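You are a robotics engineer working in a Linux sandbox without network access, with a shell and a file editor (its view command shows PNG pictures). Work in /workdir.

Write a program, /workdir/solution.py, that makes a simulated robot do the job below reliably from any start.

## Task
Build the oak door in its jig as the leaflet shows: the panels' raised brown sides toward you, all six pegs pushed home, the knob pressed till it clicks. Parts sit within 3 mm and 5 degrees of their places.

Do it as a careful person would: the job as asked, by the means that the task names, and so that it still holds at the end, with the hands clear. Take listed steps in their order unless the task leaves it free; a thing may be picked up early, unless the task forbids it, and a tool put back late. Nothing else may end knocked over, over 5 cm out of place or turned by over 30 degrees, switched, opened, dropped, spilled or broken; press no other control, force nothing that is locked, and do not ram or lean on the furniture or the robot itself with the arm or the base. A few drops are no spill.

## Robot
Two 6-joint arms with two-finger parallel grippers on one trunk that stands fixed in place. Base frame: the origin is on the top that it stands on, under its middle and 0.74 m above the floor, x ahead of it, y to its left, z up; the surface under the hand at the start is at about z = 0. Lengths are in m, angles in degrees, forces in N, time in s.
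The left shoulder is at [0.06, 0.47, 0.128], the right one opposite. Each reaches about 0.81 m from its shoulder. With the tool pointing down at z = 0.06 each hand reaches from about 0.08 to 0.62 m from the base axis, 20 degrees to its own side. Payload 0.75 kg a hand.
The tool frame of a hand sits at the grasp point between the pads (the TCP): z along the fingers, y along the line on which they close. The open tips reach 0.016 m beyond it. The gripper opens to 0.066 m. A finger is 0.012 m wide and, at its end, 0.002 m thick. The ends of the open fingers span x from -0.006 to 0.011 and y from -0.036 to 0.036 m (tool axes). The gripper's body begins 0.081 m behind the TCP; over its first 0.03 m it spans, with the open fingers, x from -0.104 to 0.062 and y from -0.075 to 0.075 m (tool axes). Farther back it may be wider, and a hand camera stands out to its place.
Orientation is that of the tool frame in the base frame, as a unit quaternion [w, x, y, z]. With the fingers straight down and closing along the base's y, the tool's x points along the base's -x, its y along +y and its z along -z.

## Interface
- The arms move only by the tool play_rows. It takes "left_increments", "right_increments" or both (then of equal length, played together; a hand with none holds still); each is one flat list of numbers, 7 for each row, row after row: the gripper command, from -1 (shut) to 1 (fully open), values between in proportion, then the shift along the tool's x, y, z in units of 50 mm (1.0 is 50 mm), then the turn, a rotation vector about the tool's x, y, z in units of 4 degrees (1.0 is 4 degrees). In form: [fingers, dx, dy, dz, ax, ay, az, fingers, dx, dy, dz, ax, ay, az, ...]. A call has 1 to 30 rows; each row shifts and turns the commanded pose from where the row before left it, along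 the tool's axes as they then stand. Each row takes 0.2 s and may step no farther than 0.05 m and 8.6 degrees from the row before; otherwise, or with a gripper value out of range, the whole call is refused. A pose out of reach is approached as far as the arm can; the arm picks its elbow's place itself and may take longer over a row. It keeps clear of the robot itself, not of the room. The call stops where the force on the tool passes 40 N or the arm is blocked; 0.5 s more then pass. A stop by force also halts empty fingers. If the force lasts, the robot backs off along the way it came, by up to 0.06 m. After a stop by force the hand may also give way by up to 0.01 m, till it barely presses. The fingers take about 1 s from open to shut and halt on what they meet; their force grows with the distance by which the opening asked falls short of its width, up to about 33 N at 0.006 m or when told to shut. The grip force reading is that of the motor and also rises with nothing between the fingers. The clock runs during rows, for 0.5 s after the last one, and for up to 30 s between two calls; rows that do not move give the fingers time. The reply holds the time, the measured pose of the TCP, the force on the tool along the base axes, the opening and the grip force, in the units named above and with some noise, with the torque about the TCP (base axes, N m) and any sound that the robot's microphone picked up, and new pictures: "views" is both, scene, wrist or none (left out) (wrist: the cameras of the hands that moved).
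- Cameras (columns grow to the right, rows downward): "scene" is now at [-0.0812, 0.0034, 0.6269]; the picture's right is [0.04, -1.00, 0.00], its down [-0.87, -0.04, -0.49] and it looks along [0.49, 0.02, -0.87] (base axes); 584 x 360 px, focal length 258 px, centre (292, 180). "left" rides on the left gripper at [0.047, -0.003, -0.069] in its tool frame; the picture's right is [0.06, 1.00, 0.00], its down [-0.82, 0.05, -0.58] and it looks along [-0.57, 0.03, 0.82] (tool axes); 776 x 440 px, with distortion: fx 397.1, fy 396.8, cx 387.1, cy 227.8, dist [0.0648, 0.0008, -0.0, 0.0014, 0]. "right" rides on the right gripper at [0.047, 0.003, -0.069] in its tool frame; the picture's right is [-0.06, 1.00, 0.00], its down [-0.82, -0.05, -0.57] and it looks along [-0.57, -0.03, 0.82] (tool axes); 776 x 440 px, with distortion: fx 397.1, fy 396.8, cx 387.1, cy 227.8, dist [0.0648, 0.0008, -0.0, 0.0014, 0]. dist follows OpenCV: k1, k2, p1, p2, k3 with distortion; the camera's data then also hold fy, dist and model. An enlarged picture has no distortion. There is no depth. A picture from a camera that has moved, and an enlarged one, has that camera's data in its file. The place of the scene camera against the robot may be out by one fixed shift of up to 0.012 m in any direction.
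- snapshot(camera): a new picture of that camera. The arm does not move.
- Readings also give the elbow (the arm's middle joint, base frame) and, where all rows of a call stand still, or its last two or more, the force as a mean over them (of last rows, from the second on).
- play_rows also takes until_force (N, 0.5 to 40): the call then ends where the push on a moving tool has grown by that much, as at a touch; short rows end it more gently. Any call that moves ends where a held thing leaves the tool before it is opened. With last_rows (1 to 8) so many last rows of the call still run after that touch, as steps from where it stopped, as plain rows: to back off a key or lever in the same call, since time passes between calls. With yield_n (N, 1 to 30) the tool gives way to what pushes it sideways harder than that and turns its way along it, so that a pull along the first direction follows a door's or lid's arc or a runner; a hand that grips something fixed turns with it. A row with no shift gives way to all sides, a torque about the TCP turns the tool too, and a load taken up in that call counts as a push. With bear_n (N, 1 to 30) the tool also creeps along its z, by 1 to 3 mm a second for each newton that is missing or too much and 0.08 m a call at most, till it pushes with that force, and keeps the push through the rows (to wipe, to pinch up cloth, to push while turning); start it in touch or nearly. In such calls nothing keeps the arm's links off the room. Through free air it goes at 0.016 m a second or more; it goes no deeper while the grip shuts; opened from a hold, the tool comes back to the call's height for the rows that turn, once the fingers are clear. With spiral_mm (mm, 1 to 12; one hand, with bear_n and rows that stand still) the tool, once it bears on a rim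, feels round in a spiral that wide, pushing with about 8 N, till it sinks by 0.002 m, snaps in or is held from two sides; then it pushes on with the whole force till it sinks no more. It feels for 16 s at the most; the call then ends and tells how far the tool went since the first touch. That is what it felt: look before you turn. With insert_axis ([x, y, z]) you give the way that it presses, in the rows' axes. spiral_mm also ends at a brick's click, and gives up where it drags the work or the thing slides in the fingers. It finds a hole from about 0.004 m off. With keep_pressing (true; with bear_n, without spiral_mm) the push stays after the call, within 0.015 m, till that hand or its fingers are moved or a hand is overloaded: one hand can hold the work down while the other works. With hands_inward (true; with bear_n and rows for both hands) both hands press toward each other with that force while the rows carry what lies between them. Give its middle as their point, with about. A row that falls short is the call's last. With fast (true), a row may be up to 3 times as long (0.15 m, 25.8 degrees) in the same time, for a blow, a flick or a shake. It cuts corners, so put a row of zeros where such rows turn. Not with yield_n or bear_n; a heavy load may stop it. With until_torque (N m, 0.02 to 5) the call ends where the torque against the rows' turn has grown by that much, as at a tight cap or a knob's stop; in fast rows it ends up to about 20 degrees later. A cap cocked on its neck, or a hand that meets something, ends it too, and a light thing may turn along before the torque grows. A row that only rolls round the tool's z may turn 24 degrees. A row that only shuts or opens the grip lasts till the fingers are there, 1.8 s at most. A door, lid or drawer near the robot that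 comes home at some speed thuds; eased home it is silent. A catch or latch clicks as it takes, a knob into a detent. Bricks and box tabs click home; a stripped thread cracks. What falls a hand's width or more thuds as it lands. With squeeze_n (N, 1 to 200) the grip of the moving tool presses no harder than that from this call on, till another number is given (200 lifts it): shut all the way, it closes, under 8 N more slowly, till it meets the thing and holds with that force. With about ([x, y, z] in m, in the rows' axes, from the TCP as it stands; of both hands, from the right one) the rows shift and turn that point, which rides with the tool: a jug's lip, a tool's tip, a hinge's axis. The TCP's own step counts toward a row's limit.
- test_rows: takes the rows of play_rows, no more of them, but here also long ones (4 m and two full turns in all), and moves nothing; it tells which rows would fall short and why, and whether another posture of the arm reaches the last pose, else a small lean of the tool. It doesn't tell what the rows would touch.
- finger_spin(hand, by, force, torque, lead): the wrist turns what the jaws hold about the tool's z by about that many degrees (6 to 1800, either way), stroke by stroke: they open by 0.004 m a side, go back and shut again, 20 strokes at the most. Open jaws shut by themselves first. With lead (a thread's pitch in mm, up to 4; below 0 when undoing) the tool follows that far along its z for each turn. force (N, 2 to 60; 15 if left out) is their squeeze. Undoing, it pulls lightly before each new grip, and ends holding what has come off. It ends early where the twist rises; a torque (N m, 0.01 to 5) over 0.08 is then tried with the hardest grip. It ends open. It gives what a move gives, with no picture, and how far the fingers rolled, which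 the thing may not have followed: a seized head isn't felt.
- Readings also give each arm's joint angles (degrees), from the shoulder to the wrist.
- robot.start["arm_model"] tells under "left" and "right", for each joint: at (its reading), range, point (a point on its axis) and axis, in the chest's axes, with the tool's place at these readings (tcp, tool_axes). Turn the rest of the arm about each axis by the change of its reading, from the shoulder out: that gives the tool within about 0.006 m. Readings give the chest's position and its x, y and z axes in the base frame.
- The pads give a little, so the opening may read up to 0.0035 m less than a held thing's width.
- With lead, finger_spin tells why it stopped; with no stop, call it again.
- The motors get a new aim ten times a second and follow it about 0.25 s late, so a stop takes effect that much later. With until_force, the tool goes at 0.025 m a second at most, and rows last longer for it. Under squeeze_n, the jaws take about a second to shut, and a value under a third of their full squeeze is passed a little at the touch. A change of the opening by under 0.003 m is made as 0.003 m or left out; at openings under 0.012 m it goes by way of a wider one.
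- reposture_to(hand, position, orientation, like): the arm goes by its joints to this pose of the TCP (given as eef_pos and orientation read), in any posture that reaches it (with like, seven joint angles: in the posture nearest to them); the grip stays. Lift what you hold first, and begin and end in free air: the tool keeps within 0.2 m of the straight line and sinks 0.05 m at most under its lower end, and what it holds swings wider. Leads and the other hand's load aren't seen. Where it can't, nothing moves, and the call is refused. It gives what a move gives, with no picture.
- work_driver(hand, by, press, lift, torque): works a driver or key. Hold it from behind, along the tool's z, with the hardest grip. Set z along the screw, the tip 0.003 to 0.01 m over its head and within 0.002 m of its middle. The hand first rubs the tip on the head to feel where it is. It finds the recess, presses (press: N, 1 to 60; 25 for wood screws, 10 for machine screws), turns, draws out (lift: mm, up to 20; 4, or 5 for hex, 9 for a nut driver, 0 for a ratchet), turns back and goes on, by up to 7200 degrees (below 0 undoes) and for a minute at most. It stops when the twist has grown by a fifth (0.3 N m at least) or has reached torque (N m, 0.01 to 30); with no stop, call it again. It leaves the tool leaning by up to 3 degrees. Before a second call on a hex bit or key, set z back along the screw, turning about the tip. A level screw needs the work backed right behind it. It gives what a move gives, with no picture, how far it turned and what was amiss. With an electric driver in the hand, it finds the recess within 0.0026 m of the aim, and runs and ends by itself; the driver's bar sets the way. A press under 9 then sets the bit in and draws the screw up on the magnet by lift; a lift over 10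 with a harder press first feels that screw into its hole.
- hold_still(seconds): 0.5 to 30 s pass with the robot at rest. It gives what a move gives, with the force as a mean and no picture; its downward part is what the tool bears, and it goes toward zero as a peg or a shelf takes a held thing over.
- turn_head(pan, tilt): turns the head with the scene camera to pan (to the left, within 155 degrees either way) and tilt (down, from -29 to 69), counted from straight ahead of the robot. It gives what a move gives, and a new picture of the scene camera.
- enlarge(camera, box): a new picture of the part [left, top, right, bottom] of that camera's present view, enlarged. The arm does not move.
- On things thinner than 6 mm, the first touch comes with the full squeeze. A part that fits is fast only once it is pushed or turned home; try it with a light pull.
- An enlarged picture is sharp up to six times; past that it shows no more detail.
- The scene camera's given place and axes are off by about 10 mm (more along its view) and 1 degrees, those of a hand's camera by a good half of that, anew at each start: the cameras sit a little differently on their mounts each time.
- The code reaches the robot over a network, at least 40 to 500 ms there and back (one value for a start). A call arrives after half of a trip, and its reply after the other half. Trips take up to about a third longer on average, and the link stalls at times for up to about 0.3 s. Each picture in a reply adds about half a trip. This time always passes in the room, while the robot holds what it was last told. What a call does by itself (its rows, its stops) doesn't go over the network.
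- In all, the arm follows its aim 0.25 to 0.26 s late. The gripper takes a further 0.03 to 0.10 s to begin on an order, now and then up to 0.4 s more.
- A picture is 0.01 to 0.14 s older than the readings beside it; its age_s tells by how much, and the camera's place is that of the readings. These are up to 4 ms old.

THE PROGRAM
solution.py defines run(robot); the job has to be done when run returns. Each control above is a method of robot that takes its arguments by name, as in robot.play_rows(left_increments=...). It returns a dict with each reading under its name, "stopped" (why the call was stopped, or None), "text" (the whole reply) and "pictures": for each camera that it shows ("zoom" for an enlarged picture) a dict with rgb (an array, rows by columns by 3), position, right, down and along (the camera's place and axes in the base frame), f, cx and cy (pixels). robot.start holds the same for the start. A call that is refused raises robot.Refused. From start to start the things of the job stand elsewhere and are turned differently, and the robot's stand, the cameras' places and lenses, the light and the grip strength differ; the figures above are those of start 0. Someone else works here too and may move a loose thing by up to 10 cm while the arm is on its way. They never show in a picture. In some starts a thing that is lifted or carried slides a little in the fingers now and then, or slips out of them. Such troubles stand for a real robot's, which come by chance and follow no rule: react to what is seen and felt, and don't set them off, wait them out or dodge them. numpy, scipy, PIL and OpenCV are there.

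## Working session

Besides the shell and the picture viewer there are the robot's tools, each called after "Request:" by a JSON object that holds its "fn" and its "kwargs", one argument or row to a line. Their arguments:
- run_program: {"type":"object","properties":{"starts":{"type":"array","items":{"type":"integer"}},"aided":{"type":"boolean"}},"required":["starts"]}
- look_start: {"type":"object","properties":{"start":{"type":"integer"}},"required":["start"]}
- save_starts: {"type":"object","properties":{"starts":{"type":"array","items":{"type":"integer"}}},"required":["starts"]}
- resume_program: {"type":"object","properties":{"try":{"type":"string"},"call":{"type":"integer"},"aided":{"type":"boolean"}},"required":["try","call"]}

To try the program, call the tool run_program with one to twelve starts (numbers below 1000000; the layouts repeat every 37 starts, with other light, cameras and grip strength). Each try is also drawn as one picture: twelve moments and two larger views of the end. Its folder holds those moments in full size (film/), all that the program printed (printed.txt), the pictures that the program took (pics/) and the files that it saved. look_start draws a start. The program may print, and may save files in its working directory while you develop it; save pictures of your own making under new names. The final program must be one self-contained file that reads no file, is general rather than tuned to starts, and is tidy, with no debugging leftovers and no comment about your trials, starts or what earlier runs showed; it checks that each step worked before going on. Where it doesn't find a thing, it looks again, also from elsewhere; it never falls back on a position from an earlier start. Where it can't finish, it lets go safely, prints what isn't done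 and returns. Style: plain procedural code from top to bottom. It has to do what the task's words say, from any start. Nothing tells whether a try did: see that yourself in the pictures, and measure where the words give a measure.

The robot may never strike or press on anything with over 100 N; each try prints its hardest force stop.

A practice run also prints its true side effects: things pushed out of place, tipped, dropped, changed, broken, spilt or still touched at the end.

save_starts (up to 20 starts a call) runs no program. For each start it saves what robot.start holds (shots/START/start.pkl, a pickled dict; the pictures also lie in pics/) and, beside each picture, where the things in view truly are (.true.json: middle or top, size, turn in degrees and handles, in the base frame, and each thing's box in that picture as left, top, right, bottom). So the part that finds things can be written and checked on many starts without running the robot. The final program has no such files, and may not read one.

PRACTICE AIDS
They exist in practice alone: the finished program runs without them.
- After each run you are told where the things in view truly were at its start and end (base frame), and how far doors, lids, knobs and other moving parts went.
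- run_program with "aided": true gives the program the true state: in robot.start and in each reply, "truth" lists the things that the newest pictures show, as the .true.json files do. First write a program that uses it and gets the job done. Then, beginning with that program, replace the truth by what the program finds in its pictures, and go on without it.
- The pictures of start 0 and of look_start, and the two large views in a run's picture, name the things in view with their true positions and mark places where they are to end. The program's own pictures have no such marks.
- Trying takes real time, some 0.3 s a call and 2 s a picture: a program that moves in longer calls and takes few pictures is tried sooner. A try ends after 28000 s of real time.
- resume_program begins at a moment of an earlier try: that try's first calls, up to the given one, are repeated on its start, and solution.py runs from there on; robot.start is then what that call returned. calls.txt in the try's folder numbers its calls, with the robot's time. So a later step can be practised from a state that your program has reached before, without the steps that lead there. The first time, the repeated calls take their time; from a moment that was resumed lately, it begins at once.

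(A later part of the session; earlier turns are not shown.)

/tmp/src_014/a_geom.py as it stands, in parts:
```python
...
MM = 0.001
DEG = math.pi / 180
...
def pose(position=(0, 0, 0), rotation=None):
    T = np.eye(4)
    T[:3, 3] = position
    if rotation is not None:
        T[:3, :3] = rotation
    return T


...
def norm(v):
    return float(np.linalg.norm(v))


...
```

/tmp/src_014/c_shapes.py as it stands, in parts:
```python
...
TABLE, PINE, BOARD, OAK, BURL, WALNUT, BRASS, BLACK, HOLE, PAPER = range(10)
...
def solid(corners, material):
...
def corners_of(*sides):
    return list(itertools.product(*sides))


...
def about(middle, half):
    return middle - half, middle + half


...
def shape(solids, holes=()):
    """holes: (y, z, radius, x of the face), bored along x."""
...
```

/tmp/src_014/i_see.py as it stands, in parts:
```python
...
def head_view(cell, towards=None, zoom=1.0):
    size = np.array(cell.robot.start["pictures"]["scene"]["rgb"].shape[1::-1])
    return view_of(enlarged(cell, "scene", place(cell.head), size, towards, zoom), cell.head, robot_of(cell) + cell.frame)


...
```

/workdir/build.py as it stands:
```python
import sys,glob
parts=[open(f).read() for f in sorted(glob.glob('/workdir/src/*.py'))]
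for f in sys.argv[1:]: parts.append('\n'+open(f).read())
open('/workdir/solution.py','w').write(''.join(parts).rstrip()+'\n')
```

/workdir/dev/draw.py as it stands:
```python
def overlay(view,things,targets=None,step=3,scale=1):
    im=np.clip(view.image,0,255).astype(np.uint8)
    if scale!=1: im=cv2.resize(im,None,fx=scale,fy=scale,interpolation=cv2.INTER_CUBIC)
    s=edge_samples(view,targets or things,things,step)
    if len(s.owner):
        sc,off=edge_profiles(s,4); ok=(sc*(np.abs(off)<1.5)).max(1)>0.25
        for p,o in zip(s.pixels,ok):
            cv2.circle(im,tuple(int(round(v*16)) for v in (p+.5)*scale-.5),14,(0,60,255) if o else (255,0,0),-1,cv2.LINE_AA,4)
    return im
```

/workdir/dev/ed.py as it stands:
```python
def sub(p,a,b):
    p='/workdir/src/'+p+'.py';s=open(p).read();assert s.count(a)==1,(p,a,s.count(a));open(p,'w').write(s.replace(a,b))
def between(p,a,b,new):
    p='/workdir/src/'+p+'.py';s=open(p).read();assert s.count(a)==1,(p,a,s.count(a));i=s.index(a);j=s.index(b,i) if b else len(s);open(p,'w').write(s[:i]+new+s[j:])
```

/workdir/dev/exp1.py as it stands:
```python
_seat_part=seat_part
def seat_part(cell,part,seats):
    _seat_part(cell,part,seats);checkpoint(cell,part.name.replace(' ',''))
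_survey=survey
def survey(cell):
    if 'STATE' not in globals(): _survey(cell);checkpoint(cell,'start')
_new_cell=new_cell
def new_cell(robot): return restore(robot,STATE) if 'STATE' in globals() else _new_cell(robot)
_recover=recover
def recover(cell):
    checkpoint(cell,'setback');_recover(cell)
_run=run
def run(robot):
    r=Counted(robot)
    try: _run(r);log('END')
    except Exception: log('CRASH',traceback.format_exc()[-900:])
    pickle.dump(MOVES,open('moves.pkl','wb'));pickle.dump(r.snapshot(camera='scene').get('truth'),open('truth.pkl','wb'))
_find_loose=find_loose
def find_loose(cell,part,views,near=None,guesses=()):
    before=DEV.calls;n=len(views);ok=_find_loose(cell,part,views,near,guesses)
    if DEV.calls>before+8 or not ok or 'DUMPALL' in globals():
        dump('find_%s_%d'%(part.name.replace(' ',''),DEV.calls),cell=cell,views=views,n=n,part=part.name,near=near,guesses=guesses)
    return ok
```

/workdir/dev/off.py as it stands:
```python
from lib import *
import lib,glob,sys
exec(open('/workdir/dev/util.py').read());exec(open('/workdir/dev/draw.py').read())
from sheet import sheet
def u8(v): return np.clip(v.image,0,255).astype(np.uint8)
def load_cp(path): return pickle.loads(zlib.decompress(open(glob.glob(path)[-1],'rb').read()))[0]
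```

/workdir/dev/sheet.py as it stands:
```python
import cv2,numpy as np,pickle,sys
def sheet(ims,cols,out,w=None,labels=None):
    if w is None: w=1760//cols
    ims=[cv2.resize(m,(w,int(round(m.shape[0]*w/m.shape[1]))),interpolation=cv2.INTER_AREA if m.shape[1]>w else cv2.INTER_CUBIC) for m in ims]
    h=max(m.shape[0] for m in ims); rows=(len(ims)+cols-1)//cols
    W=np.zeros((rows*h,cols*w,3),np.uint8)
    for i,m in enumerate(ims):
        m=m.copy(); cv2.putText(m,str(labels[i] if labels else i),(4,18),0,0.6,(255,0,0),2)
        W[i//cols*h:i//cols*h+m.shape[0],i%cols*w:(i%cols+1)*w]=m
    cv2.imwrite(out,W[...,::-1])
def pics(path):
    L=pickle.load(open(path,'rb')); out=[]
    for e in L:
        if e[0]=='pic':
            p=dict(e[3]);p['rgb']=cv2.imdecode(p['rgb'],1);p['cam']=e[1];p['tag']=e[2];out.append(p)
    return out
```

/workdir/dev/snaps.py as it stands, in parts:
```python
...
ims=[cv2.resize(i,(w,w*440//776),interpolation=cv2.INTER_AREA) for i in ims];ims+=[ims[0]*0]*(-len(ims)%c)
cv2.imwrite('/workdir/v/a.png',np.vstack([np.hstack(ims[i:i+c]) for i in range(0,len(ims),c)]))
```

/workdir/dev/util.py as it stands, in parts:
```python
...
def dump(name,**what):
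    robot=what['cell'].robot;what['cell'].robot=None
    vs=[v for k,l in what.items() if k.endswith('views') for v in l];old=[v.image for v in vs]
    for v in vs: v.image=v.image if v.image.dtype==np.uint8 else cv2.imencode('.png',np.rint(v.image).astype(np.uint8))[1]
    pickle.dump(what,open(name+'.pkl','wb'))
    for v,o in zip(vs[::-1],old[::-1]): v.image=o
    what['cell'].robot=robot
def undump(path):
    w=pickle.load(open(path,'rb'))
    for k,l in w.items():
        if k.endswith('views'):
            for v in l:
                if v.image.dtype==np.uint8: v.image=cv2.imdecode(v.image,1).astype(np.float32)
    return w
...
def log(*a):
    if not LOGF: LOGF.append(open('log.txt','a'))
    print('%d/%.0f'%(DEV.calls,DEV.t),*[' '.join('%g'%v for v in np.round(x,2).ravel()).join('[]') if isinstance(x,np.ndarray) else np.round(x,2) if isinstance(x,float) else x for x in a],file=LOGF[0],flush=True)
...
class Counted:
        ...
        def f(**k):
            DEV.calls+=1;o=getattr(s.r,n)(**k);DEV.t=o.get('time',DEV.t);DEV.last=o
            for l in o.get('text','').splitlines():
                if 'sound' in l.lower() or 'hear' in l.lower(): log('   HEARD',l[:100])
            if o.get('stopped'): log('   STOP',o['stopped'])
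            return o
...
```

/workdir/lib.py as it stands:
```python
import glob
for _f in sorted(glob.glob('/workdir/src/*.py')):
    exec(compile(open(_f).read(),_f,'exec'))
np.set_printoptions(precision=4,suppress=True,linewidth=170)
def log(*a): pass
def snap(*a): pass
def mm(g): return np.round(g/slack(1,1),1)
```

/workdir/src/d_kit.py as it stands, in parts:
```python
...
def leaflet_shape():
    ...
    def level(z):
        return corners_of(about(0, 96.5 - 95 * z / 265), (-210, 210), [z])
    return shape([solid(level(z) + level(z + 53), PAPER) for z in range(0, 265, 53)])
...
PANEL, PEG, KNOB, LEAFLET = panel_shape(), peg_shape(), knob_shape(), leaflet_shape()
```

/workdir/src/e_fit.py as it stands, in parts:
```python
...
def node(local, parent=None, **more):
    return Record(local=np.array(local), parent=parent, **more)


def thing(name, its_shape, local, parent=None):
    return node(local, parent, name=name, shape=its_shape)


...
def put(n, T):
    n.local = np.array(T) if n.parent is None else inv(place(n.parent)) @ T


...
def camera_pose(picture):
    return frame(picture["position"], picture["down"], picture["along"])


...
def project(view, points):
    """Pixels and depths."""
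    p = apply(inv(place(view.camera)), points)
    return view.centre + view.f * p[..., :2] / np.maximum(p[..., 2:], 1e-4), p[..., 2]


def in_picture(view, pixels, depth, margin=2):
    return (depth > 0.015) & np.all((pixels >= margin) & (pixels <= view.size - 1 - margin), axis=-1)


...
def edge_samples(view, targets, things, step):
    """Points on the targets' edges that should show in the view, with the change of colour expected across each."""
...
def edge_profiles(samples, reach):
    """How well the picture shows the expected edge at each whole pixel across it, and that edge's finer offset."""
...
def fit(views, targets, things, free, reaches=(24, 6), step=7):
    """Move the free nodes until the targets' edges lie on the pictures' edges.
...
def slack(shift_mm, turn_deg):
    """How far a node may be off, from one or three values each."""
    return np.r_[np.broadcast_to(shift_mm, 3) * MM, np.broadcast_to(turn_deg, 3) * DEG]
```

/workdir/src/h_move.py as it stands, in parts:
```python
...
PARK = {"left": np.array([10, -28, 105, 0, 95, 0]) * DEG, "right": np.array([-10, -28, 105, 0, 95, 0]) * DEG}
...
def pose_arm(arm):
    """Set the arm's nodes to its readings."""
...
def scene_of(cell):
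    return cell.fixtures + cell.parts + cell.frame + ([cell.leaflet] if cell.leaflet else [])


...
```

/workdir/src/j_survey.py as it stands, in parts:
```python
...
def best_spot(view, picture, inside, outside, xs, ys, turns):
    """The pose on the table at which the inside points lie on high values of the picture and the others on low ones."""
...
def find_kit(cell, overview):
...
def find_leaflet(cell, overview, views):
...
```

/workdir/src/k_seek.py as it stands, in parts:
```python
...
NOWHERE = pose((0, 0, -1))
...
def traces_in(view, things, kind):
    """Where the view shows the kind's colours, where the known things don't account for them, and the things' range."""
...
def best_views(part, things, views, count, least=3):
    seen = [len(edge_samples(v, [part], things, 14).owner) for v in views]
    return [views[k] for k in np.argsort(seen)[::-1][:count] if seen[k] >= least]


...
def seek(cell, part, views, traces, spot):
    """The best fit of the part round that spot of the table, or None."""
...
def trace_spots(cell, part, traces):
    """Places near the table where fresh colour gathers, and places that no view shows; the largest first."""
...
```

```bash
cd /workdir && cat > dev/overviews.py <<'E'
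# caches cell/overview/views of recorded runs in /tmp/ov
from off import *
import json,os,pickle
from PIL import Image
os.makedirs('/tmp/ov',exist_ok=True)
def pic(f):
    d=json.load(open(f[:-4]+'.json'));d['rgb']=np.array(Image.open(f).convert('RGB'));return d
class R:
    def __init__(s,d,start):
        fs=sorted(glob.glob(d+'/pics/*.png'));s.scene=[f for f in fs if 'scene' in f][1];s.zooms=[f for f in fs if 'zoom' in f][:7]
        s.start=pickle.load(open('/workdir/shots/%d/start.pkl'%(start%37),'rb'));s.start['pictures']['scene']=pic(d+'/pics/000_scene.png')
    def turn_head(s,**k): return {'pictures':{'scene':pic(s.scene)}}
    def enlarge(s,**k): return {'pictures':{'zoom':pic(s.zooms.pop(0))}}
seen=set()
for d in sorted(glob.glob('/workdir/runs/0*_start*'),reverse=True):
    n=int(d.split('start')[-1]);run=int(os.path.basename(d)[:3])
    if n in seen or run<14 or not os.path.exists(d+'/log.txt') or ' kit ' not in open(d+'/log.txt').read(3000): continue
    seen.add(n)
    if os.path.exists('/tmp/ov/%d.pkl'%n): continue
    r=R(d,n);cell=new_cell(r)
    for arm in cell.arms.values(): arm.q=PARK[arm.hand];pose_arm(arm)
    cell.head=node(camera_pose(r.turn_head()['pictures']['scene']));overview=head_view(cell);ok,views=find_kit(cell,overview)
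    dump('/tmp/ov/%d'%n,cell=cell,views=[overview]+views);print(n,ok,np.round(cell.kit.local[:2,3]/MM),end='; ')
E
cd /tmp && /workdir/py 500 /workdir/dev/overviews.py; cat /workdir/shots/7/*scene*.true.json /workdir/shots/7/pics/*scene.true.json 2>/dev/null | head -c 500
```

```text
8 True [345. 122.]; 7 True [296. -22.]; 6 True [295. -20.]; 31 True [ 354. -177.]; 3 True [311. -10.]; 22 True [297.  32.]; 15 True [358.  74.]; 13 True [298.  39.]; 12 True [343.  20.]; 11 True [283. -14.]; 10 True [349.  25.]; 1 True [359.   6.]; 9 True [347. 118.]; 5 True [ 365. -161.]; 35 True [297. -18.]; 26 True [344. 128.]; 20 True [365. -73.]; 2 True [345.  15.]; 17 True [303.  -6.]; 0 True [294.  -4.]; 4 True [338. -52.]; 28 True [343.  26.]; 24 True [354. -25.]; 23 True [ 345. -168.]; 16 True [343. 117.]; 14 True [ 354. -150.]; 19 True [358. 139.]; 18 True [302. -15.]; {"time_s": 0.0, "things": [{"name": "plain door stile", "centre": [0.154, 0.107, 0.023], "size": [0.36, 0.019, 0.045], "yaw": -83.0, "tilt": 0, "foot_top_z": [0.0, 0.045], "box": [143, 241, 326, 290]}, {"name": "knob stile", "centre": [0.46, 0.17, 0.031], "size": [0.36, 0.045, 0.019], "yaw": -90.0, "tilt": 90, "foot_top_z": [0.008, 0.053], "box": [146, 139, 288, 163]}, {"name": "end rail", "centre": [0.47, -0.162, 0.01], "size": [0.045, 0.019, 0.181], "yaw": -23.0, "tilt": 90, "foot_top_z": [0.0
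```

```bash
cd /workdir && cat > dev/leaftest.py <<'E'
from off import *
import json,os,sys
os.chdir('/tmp')
rel=[]
def truth(n):
    t=json.load(open(glob.glob('/workdir/shots/%d/**/*scene.true.json'%n,recursive=True)[0]))['things']
    l=[x for x in t if 'leaflet' in x['name']];p=[x for x in t if x['name']=='door knob']
    return l and (np.array(l[0]['centre'][:2])*1000,l[0]['yaw']),p and np.array(p[0]['centre'][:2])*1000-(6,403)
for n in range(37):
    l,k=truth(n)
    if l and len(k): rel.append(np.r_[l[0]-k,l[1]])
rel=np.array(rel);print(len(rel),rel.min(0),rel.max(0))
rows=[]
def log(*a):
    if a[0]=='leaflet': rows.append(a[1:])
lib.log=log
for f in sorted(glob.glob('/tmp/ov/*.pkl'),key=lambda f:int(f[8:-4])):
    n=int(f[8:-4]);w=undump(f);cell=w['cell'];rows.clear();find_leaflet(cell,w['views'][0],w['views'][1:])
    l,k=truth(n);got=cell.leaflet.local[:2,3]/MM
    good=[r for r in rows if norm(r[0]-got)<15];bad=[r for r in rows if norm(r[0]-got)>=15]
    key=lambda r:r[1]
    print(n,'err',l and np.round(got-l[0]),'best',np.round(max(good,key=key)[1:],2),'other',bad and np.round(max(bad,key=key)[1:],2),bad and np.round(max(bad,key=key)[0]-got))
E
cd dev && python3 - <<'E'
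from ed import *
between('j_survey','def find_leaflet','def new_part','''def find_leaflet(cell, overview, views):
    """The leaflet stands somewhere behind the kit, and the arms have to keep clear of it."""
    bright = np.clip((overview.image.min(2) - np.median(overview.image.min(2))) / 60, 0, 1)
    up, along = np.meshgrid(np.linspace(0.02, 0.6, 8), np.linspace(-0.2, 0.2, 21))
    inside = np.column_stack([-0.0965 + 0.095 * up.ravel(), along.ravel(), 0.265 * up.ravel()])
    outside = np.vstack([inside[up.ravel() < 0.2] * (1, 1, 0) - (0.03, 0, 0),
                         inside[along.ravel() > 0.16] + (0, 0.04, 0), inside[along.ravel() < -0.16] - (0, 0.04, 0)])
    x, y, found = *cell.kit.local[:2, 3], []
    for near, right in itertools.product(x + np.arange(0.22, 0.42, 0.04), y + np.arange(-0.35, 0.3, 0.2)):
        T, score = best_spot(overview, bright, inside, outside, near + np.arange(5) * 0.008, right + np.arange(25) * 0.008,
                             np.arange(-12, 13, 3) * DEG)
        cell.leaflet = thing("leaflet", LEAFLET, T)
        result = fit([overview] + views, [cell.leaflet], scene_of(cell), [(cell.leaflet, slack((8, 8, 0), (0, 0, 2)))], (20, 5))
        found.append((score + 0.5 * (result.overall + result.weakest), cell.leaflet))
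        log("leaflet", cell.leaflet.local[:2, 3] / MM, found[-1][0], score, result.overall, result.weakest, result.total)
    cell.leaflet = max(found, key=lambda pair: pair[0])[1]


''')
E
cd .. && python3 build.py dev/util.py dev/exp1.py && time ./py 560 dev/leaftest.py
```

```text
32 [ 292. -141.  -96.] [331.  12. -86.]
0 err [ 0. 16.] best [  1.1    0.69   0.55   0.27 142.  ] other [  0.84   0.47   0.5    0.23 127.  ] [ 56. -11.]
1 err [13. 38.] best [  1.13   0.72   0.45   0.38 125.  ] other [  0.96   0.55   0.43   0.38 183.  ] [  11. -114.]
2 err [ -9. -13.] best [  1.11   0.74   0.47   0.28 130.  ] other [  0.76   0.51   0.38   0.14 133.  ] [-60.  12.]
3 err [16. 10.] best [  1.03   0.63   0.55   0.25 132.  ] other [  0.91   0.47   0.55   0.33 117.  ] [57. -7.]
4 err [-5. 23.] best [  1.21   0.69   0.63   0.4  130.  ] other [  0.93   0.54   0.43   0.36 201.  ] [  -1. -110.]
5 err [18. 16.] best [  1.04   0.67   0.54   0.21 115.  ] other [  0.8    0.45   0.35   0.35 113.  ] [29. -5.]
6 err [ 0. -2.] best [  1.35   0.78   0.69   0.45 160.  ] other [  0.92   0.5    0.58   0.27 135.  ] [55.  5.]
7 err [1. 1.] best [  1.03   0.48   0.68   0.43 157.  ] other [  0.78   0.48   0.46   0.14 133.  ] [60.  9.]
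8 err [] best [  1.09   0.72   0.51   0.23 169.  ] other [  0.9    0.51   0.43   0.34 110.  ] [102. -16.]
9 err [] best [  1.03   0.67   0.46   0.27 125.  ] other [  0.91   0.64   0.4    0.14 128.  ] [-31.  -7.]
10 err [5. 6.] best [  1.11   0.69   0.55   0.28 109.  ] other [  0.94   0.53   0.51   0.3  102.  ] [ 59. -15.]
11 err [-26.  10.] best [  0.96   0.65   0.44   0.18 137.  ] other [  0.93   0.5    0.52   0.33 130.  ] [ 69. -13.]
12 err [-3. -8.] best [  1.11   0.65   0.57   0.36 113.  ] other [  0.91   0.5    0.5    0.32 101.  ] [ 60. -17.]
13 err [ 4. 12.] best [  1.21   0.77   0.56   0.32 166.  ] other [  0.9    0.54   0.5    0.22 156.  ] [ 54. -16.]
14 err [11. 32.] best [  1.14   0.69   0.61   0.28 171.  ] other [  1.     0.51   0.54   0.44 250.  ] [-114.   -8.]
15 err [] best [  0.98   0.5    0.62   0.34 105.  ] other [  0.96   0.64   0.45   0.19 111.  ] [-48. -14.]
16 err [] best [  1.21   0.66   0.63   0.48 156.  ] other [  0.93   0.52   0.51   0.3  148.  ] [55. -1.]
17 err [10. 17.] best [  1.22   0.72   0.58   0.41 125.  ] other [  0.99   0.49   0.62   0.4  115.  ] [ 55. -16.]
18 err [7. 1.] best [  1.24   0.72   0.63   0.41 167.  ] other [  0.94   0.51   0.46   0.41 239.  ] [   4. -110.]
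19 err [] best [  1.38   0.82   0.63   0.49 118.  ] other [  0.9    0.43   0.56   0.38 109.  ] [56. 16.]
20 err [20. -3.] best [  1.23   0.76   0.65   0.29 150.  ] other [  0.82   0.51   0.41   0.2  186.  ] [   5. -110.]
22 err [ 3. 11.] best [  1.12   0.7    0.53   0.3  121.  ] other [  0.98   0.52   0.58   0.36 113.  ] [ 55. -15.]
23 err [1. 3.] best [  1.35   0.71   0.75   0.53 184.  ] other [  0.99   0.5    0.63   0.36 166.  ] [66. -3.]
24 err [ 8. -6.] best [  1.15   0.71   0.57   0.29 122.  ] other [  0.77   0.62   0.22   0.09 127.  ] [-37.  17.]
26 err [-9.  0.] best [  1.26   0.76   0.55   0.43 157.  ] other [  0.83   0.44   0.48   0.3  147.  ] [65. -8.]
28 err [-2. -1.] best [  1.13   0.67   0.54   0.38 117.  ] other [  0.78   0.51   0.34   0.2  117.  ] [  -1. -117.]
31 err [ 9. -2.] best [  1.31   0.59   0.79   0.65 193.  ] other [  1.06   0.54   0.63   0.41 168.  ] [65.  1.]
35 err [2. 4.] best [  1.28   0.74   0.64   0.43 130.  ] other [  0.98   0.5    0.6    0.36 127.  ] [56.  5.]
real	1m22.440s
user	1m20.489s
sys	0m0.289s
```

```bash
cd /workdir && cat > /tmp/lv.py <<'E'
from off import *
import os
os.chdir('/tmp')
ims=[]
for n in (15,11):
    w=undump('/tmp/ov/%d.pkl'%n);cell=w['cell'];find_leaflet(cell,w['views'][0],w['views'][1:])
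    vs=[w['views'][0]]+best_views(cell.leaflet,scene_of(cell),w['views'][1:],2)
    for view in vs:
        im=u8(view).copy();s=edge_samples(view,[cell.leaflet],scene_of(cell),5)
        sc,off=edge_profiles(s,4);ok=(sc*(np.abs(off)<1.5)).max(1)>0.25
        for p,o in zip(s.pixels,ok): cv2.circle(im,tuple(int(round(v*16)) for v in p),20,(0,60,255) if o else (255,0,0),-1,cv2.LINE_AA,4)
        ims.append(cv2.resize(im,(584,360)))
    ims+=[np.zeros_like(ims[0])]*(3-len(vs))
cv2.imwrite('/workdir/v/a.png',np.vstack([np.hstack(ims[:3]),np.hstack(ims[3:])])[...,::-1])
E
./py /tmp/lv.py; grep "leaflet" runs/027_start15/log.txt | cut -c1-100
```

```text
12/13 leaflet [524.38 27] 0.13 0.32
12/13 leaflet [566.77 -14.93] 0.39 0.46
12/13 leaflet [567.5 -14.54] 0.39 0.49
12/13 leaflet [643.07 22.67] 0.35 0.58
12/13 leaflet [687.69 12.51] 0.63 0.51
12/13 leaflet [727.24 -285.78] 0.15 0.31
12/13 leaflet [769.24 -71.24] 0.15 0.41
12/13 leaflet [794.28 -286.7] 0.2 0.47
12/13 kit [358.05 73.53 -0] leaflet [687.69 12.51 0]
```

View /workdir/v/a.png

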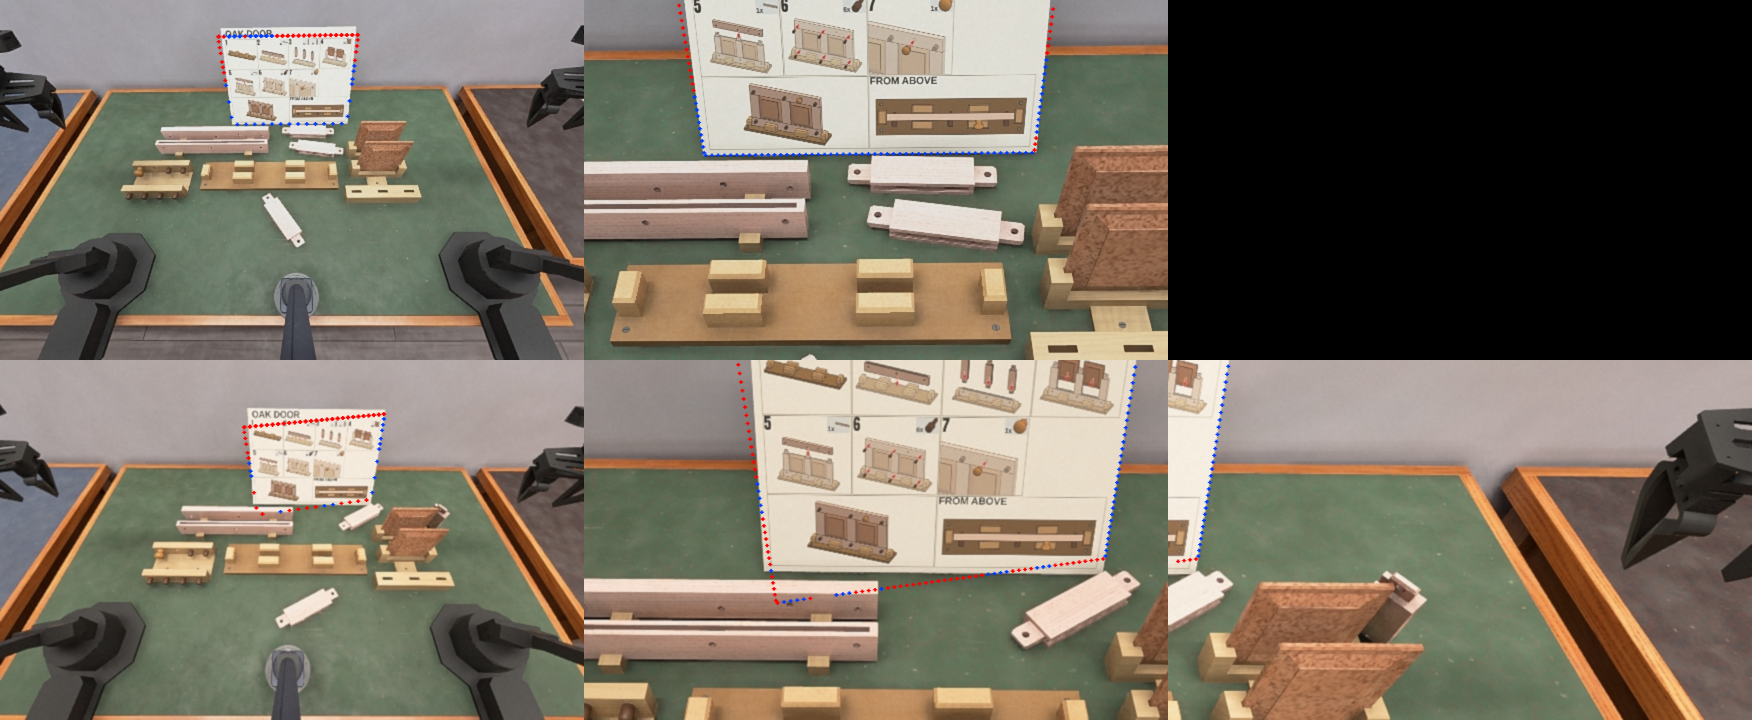

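```bash
cd /workdir && grep -o '"name": "door leaflet"[^}]*' shots/7/pics/*scene.true.json shots/7/*scene.true.json 2>/dev/null | head -1; cat > /tmp/lf.py <<'E'
from off import *
import os
os.chdir('/tmp')
W=[]
for n in (6,23,31,19,18,15,26):
    w=undump('/tmp/ov/%d.pkl'%n);cell=w['cell'];find_leaflet(cell,w['views'][0],w['views'][1:]);W.append((w,cell.leaflet.local.copy()))
def sh(top,h,wd):
    def level(z): return corners_of((-96.5+(96.5+top)*z/h-1, 96.5+(top-96.5)*z/h+1),(-wd,wd),[z])
    return shape([solid(level(z)+level(z+h/5),PAPER) for z in np.arange(5)*h/5])
for top,h,wd in [(0,265,210),(10,265,210),(20,265,210),(30,265,210),(40,265,210),(0,280,210),(10,275,210),(20,270,210)]:
    S=sh(top,h,wd);o=[]
    for w,T in W:
        cell=w['cell'];cell.leaflet=thing('leaflet',S,T)
        r=fit(w['views'],[cell.leaflet],scene_of(cell),[(cell.leaflet,slack((8,8,0),(0,0,2)))],(12,5));o.append(r.overall)
    print(top,h,wd,np.round(o,2),round(np.mean(o),2))
E
./py 300 /tmp/lf.py
```

```text
shots/7/pics/000_scene.true.json:"name": "door leaflet", "centre": [0.624, -0.08, 0.133], "size": [0.42, 0.193, 0.265], "yaw": -90.0, "tilt": 0, "foot_top_z": [0.0, 0.265], "box": [223, 12, 392, 139]
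0 265 210 [0.67 0.76 0.77 0.62 0.65 0.61 0.52] 0.66
10 265 210 [0.63 0.74 0.77 0.59 0.63 0.61 0.49] 0.64
20 265 210 [0.65 0.72 0.77 0.63 0.64 0.71 0.51] 0.66
30 265 210 [0.66 0.72 0.77 0.7  0.64 0.75 0.52] 0.68
40 265 210 [0.66 0.87 0.93 0.86 0.62 0.86 0.56] 0.76
0 280 210 [0.63 0.69 0.74 0.53 0.58 0.54 0.57] 0.61
10 275 210 [0.64 0.69 0.75 0.57 0.61 0.6  0.47] 0.62
20 270 210 [0.65 0.7  0.76 0.63 0.63 0.68 0.49] 0.65
```

```bash
cd /workdir && sed -i 's/^for top,h,wd in .*/for top,h,wd in [(40,265,210),(45,265,210),(50,265,210),(55,265,210),(60,265,210),(70,265,210),(80,265,210),(45,270,210),(50,265,208)]:/' /tmp/lf.py && ./py 300 /tmp/lf.py
```

```text
40 265 210 [0.66 0.87 0.93 0.86 0.62 0.86 0.56] 0.76
45 265 210 [0.77 0.93 0.96 0.93 0.77 0.88 0.7 ] 0.85
50 265 210 [0.77 0.94 0.95 0.87 0.78 0.87 0.63] 0.83
55 265 210 [0.73 0.95 0.92 0.87 0.74 0.87 0.68] 0.82
60 265 210 [0.57 0.82 0.74 0.74 0.59 0.64 0.7 ] 0.69
70 265 210 [0.57 0.74 0.71 0.59 0.59 0.57 0.69] 0.64
80 265 210 [0.57 0.71 0.71 0.59 0.54 0.57 0.67] 0.62
45 270 210 [0.81 0.91 0.94 0.95 0.77 0.97 0.67] 0.86
50 265 208 [0.74 0.85 0.87 0.83 0.75 0.82 0.7 ] 0.79
```

```bash
cd /workdir/dev && python3 - <<'E'
from ed import *
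sub('d_kit',"corners_of(about(0, 96.5 - 95 * z / 265), (-210, 210), [z])","corners_of(about(47 * z / 265, 96.5 - 95 * z / 265), (-210, 210), [z])")
sub('j_survey',"np.linspace(0.02, 0.6, 8)","np.linspace(0.02, 0.95, 12)")
sub('j_survey',"-0.0965 + 0.095 * up.ravel()","-0.0965 + 0.142 * up.ravel()")
sub('j_survey',"""(0, 0, 2)))], (20, 5))""","""(0, 0, 3)))], (24, 10, 4))""")
E
cd .. && python3 build.py dev/util.py dev/exp1.py && time ./py 560 dev/leaftest.py | sed 's/  */ /g'
```

```text
32 [ 292. -141. -96.] [331. 12. -86.]
0 err [ 0. 15.] best [ 1.28 0.58 0.85 0.56 142. ] other [ 0.82 0.45 0.54 0.21 124. ] [ 1. -109.]
1 err [16. 33.] best [ 1.16 0.6 0.76 0.35 126. ] other [ 0.94 0.48 0.56 0.38 181. ] [ 9. -109.]
2 err [ -1. -19.] best [ 1.22 0.64 0.83 0.33 127. ] other [ 0.87 0.47 0.53 0.28 119. ] [ -1. -110.]
3 err [16. 11.] best [ 1.43 0.51 0.96 0.88 126. ] other [ 0.65 0.39 0.4 0.13 141. ] [-109. 29.]
4 err [-5. 24.] best [ 1.47 0.56 0.95 0.87 126. ] other [ 0.95 0.49 0.55 0.38 194. ] [ -0. -111.]
5 err [10. 16.] best [ 1.15 0.58 0.61 0.52 115. ] other [ 0.97 0.37 0.67 0.55 114. ] [16. -1.]
6 err [ 0. -1.] best [ 1.25 0.67 0.77 0.41 158. ] other [ 0.83 0.51 0.48 0.17 225. ] [ 1. -89.]
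7 err [1. 3.] best [ 1.1 0.4 0.88 0.52 152. ] other [ 0.79 0.36 0.53 0.33 115. ] [ 58. -20.]
8 err [] best [ 1.37 0.58 0.88 0.7 171. ] other [ 0.87 0.49 0.56 0.2 172. ] [ -1. -127.]
9 err [] best [ 1.23 0.57 0.89 0.44 122. ] other [ 0.86 0.5 0.5 0.21 121. ] [ 5. -110.]
10 err [ 5. -1.] best [ 1.59 0.62 0.99 0.96 107. ] other [ 0.79 0.42 0.39 0.35 96. ] [ 60. -15.]
11 err [-13. 6.] best [ 1.43 0.55 0.94 0.82 140. ] other [ 0.8 0.36 0.48 0.41 124. ] [ 56. -18.]
12 err [ -3. -15.] best [ 1.54 0.58 0.98 0.93 110. ] other [ 0.77 0.48 0.46 0.11 112. ] [ -2. -139.]
13 err [ 4. 12.] best [ 1.29 0.67 0.79 0.47 161. ] other [ 0.88 0.53 0.58 0.12 162. ] [ -3. -71.]
14 err [11. 31.] best [ 1.11 0.6 0.76 0.27 171. ] other [ 0.83 0.45 0.53 0.23 239. ] [-103. -7.]
15 err [] best [ 1.15 0.43 0.88 0.55 103. ] other [ 0.91 0.55 0.45 0.26 114. ] [-51. 8.]
16 err [] best [ 1.1 0.52 0.76 0.4 153. ] other [ 0.8 0.38 0.47 0.35 117. ] [103. -55.]
17 err [ 9. 10.] best [ 1.37 0.6 0.89 0.66 125. ] other [ 0.79 0.45 0.52 0.17 121. ] [ -6. -110.]
18 err [ 8. -0.] best [ 1.19 0.57 0.78 0.45 164. ] other [ 0.96 0.45 0.59 0.44 232. ] [ 4. -109.]
19 err [] best [ 1.47 0.64 0.93 0.73 114. ] other [ 0.93 0.52 0.56 0.28 113. ] [ 12. -110.]
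20 err [21. -2.] best [ 1.11 0.59 0.75 0.28 147. ] other [ 0.93 0.52 0.52 0.28 161. ] [-114. 35.]
22 err [2. 5.] best [ 1.55 0.59 0.98 0.94 120. ] other [ 0.76 0.48 0.43 0.13 122. ] [ 2. -136.]
23 err [1. 2.] best [ 1.45 0.58 0.92 0.83 179. ] other [ 0.91 0.39 0.63 0.41 163. ] [66. -2.]
24 err [ 8. -6.] best [ 1.59 0.62 0.98 0.97 120. ] other [ 0.83 0.42 0.57 0.26 111. ] [ -0. -110.]
26 err [-2. -3.] best [ 1.1 0.66 0.69 0.2 151. ] other [ 0.81 0.38 0.51 0.35 101. ] [103. -61.]
28 err [-2. -6.] best [ 1.43 0.53 0.95 0.85 114. ] other [ 0.87 0.46 0.54 0.28 116. ] [ -1. -110.]
31 err [ 9. -2.] best [ 1.39 0.46 0.96 0.91 187. ] other [ 1.12 0.59 0.65 0.41 203. ] [-98. -2.]
35 err [2. 4.] best [ 1.33 0.61 0.89 0.55 131. ] other [ 0.82 0.51 0.45 0.17 176. ] [ 7. -110.]
real	1m56.791s
user	1m54.871s
sys	0m0.338s
```

```bash
cd /workdir && cat > /tmp/r7.py <<'E'
from off import *
import os
os.chdir('/tmp')
w=undump('/workdir/runs/027_start7/find_rail1_104.pkl');cell=w['cell'];views=w['views'][:w['n']]
cell.leaflet=thing('leaflet',LEAFLET,pose((0.625,-0.0785,0)))
part=cell.rails[0];put(part,NOWHERE)
traces=[traces_in(v,[t for t in scene_of(cell) if t is not part],part.kind) for v in views]
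spots,hidden=trace_spots(cell,part,traces)
for spot in spots:
    r=seek(cell,part,views,traces,spot);print(np.round(spot/MM),r and (np.round(r.pose[:3,3]/MM),round(r.merit,2),round(r.overall,2),round(r.weakest,2),r.total))
ims=[]
def n_in(v): p,d=project(v,np.array([[.47,-.162,.01],[.393,-.202,.01],[.538,-.32,.01]]));return in_picture(v,p,d).sum()
for t in sorted(traces,key=lambda t:-n_in(t.view))[:6]:
    im=u8(t.view).copy();m=t.outside==0
    cs,_=cv2.findContours(m.astype(np.uint8),cv2.RETR_LIST,cv2.CHAIN_APPROX_NONE);cv2.drawContours(im,cs,-1,(255,0,255),1)
    im[t.fresh>0]=im[t.fresh>0]*0.6+(0,0,100)
    ims.append(cv2.resize(im,(584,340)))
cv2.imwrite('/workdir/v/a.png',np.vstack([np.hstack(ims[:3]),np.hstack(ims[3:])])[...,::-1])
E
./py 300 /tmp/r7.py
```

```text
[ 440. -168.   12.] (array([ 440., -156.,   17.]), np.float64(-0.01), 0.25, 0.14, 355)
[ 512. -312.   12.] (array([ 537., -318.,   12.]), np.float64(0.92), 0.92, 0.77, 190)
[ 352. -248.   12.] (array([ 405., -184.,   13.]), np.float64(0.05), 0.27, 0.19, 424)
[ 608. -328.   12.] (array([ 551., -318.,   23.]), np.float64(0.05), 0.28, 0.19, 195)
[480. -80.  12.] (array([ 446., -148.,   22.]), np.float32(-0.1), 0.17, 0.13, 368)
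[256. 272.  12.] None
```

View /workdir/v/a.png

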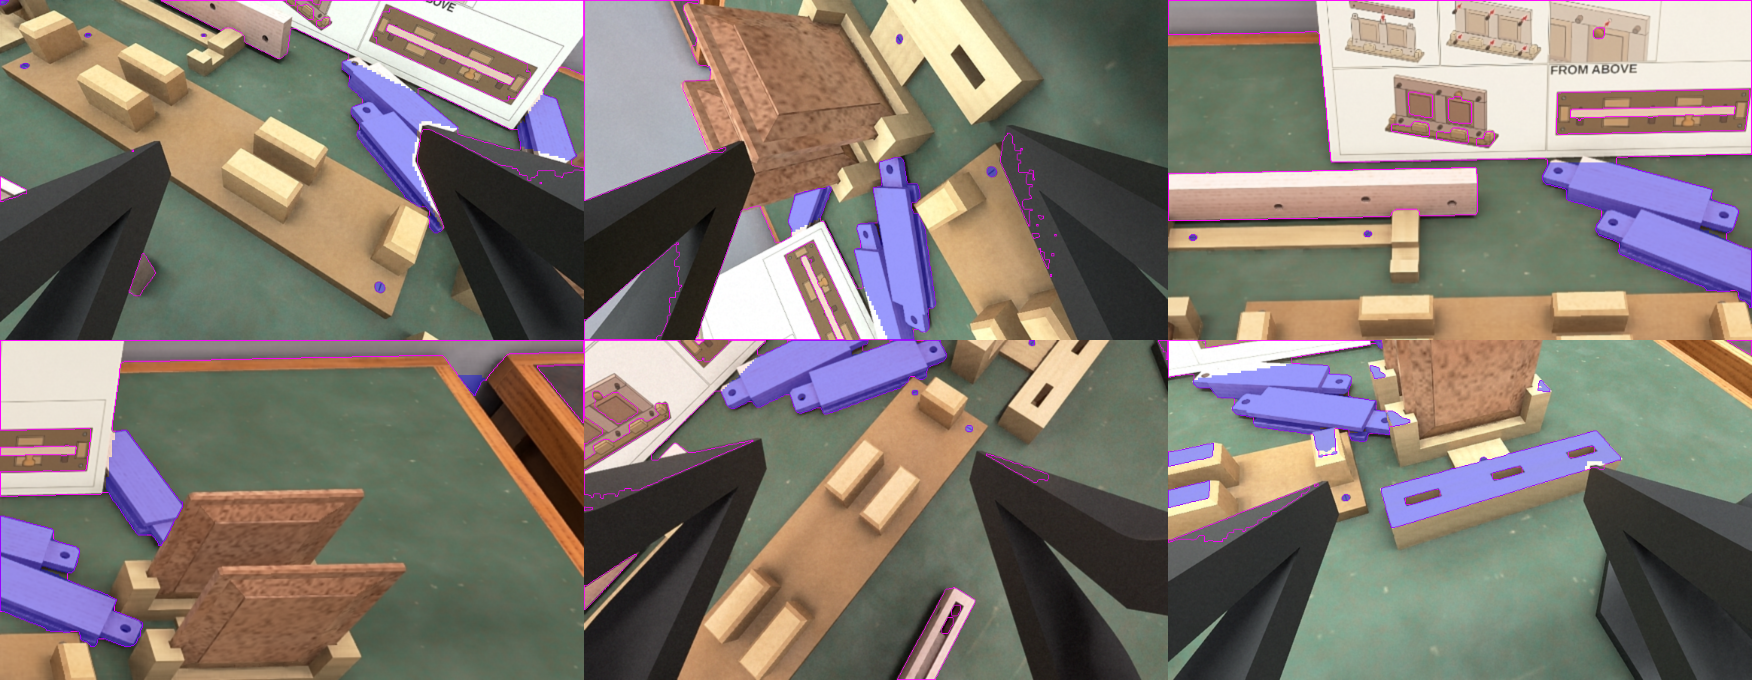

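```bash
cd /workdir && ls runs/*/find_* runs/011*/*.pkl | tr '\n' ' '; df -h . | tail -1; cat src/c_shapes.py | sed -n 28,74p
```

```text
runs/011_start17/s.pkl runs/011_start22/s.pkl runs/011_start28/s.pkl runs/011_start4/s.pkl runs/026_start31/find_plainstile_46.pkl runs/026_start31/find_rail1_46.pkl runs/026_start31/find_rail2_114.pkl runs/026_start31/find_rail3_142.pkl runs/027_start22/find_peg5_1047.pkl runs/027_start22/find_peg5_1101.pkl runs/027_start22/find_peg5_1138.pkl runs/027_start3/find_rail3_53.pkl runs/027_start7/find_rail1_104.pkl /dev/vda        252G  8.1G   74G  10% /


def about(middle, half):
    return middle - half, middle + half


def turned_solid(profile, material, sides=16):
    """A convex solid round the x axis, from pairs of x and radius."""
    angles = (np.arange(sides) + 0.5) * 2 * math.pi / sides
    grow = 1 + 0.5 * (1 - math.cos(math.pi / sides))
    return solid([(x, r * grow * math.cos(a), r * grow * math.sin(a)) for x, r in profile for a in angles], material)


def solid_edges(s):
    on = np.abs(s.corners @ s.normals.T - s.offsets) < 1e-6
    for i, j in itertools.combinations(range(len(s.normals)), 2):
        shared = s.corners[on[:, i] & on[:, j]]
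        if len(shared) >= 2:
            along = shared @ np.cross(s.normals[i], s.normals[j])
            if np.ptp(along) > 1e-7:
                yield shared[along.argmin()], shared[along.argmax()], s.normals[i], s.normals[j]


def spread(count):
    """For evenly spaced samples, how many spacings each stands for when the finer ones are left out."""
    index = np.arange(count) - count // 2
    return np.where(index == 0, 4 * count, index & -index)


def shape(solids, holes=()):
    """holes: (y, z, radius, x of the face), bored along x."""
    rows = []
    for s in solids:
        for a, b, first, second in solid_edges(s):
            count = max(1, int(norm(b - a) / MM))
            for t, worth in zip((np.arange(count) + 0.5) / count, spread(count)):
                rows.append(np.r_[a + t * (b - a), unit(b - a), first, second, worth * norm(b - a) / count, 0])
    for y, z, radius, x in holes:
        for angle, worth in zip(np.arange(32) * math.pi / 16, spread(32)):
            out = np.array([0, math.cos(angle), math.sin(angle)])
            rows.append(np.r_[(np.array([x, y, z]) + radius * out) * MM, np.cross(EX, out), np.sign(x) * EX, -out,
                              max(worth, 2) * radius * MM * math.pi / 8, 1])
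    rows = np.array(rows)
    corners = np.vstack([s.corners for s in solids])
    return Record(solids=solids, points=rows[:, :3], tangents=rows[:, 3:6], first=rows[:, 6:9], second=rows[:, 9:12],
                  spacing=rows[:, 12], is_hole=rows[:, 13] > 0, low=corners.min(0), high=corners.max(0))
```

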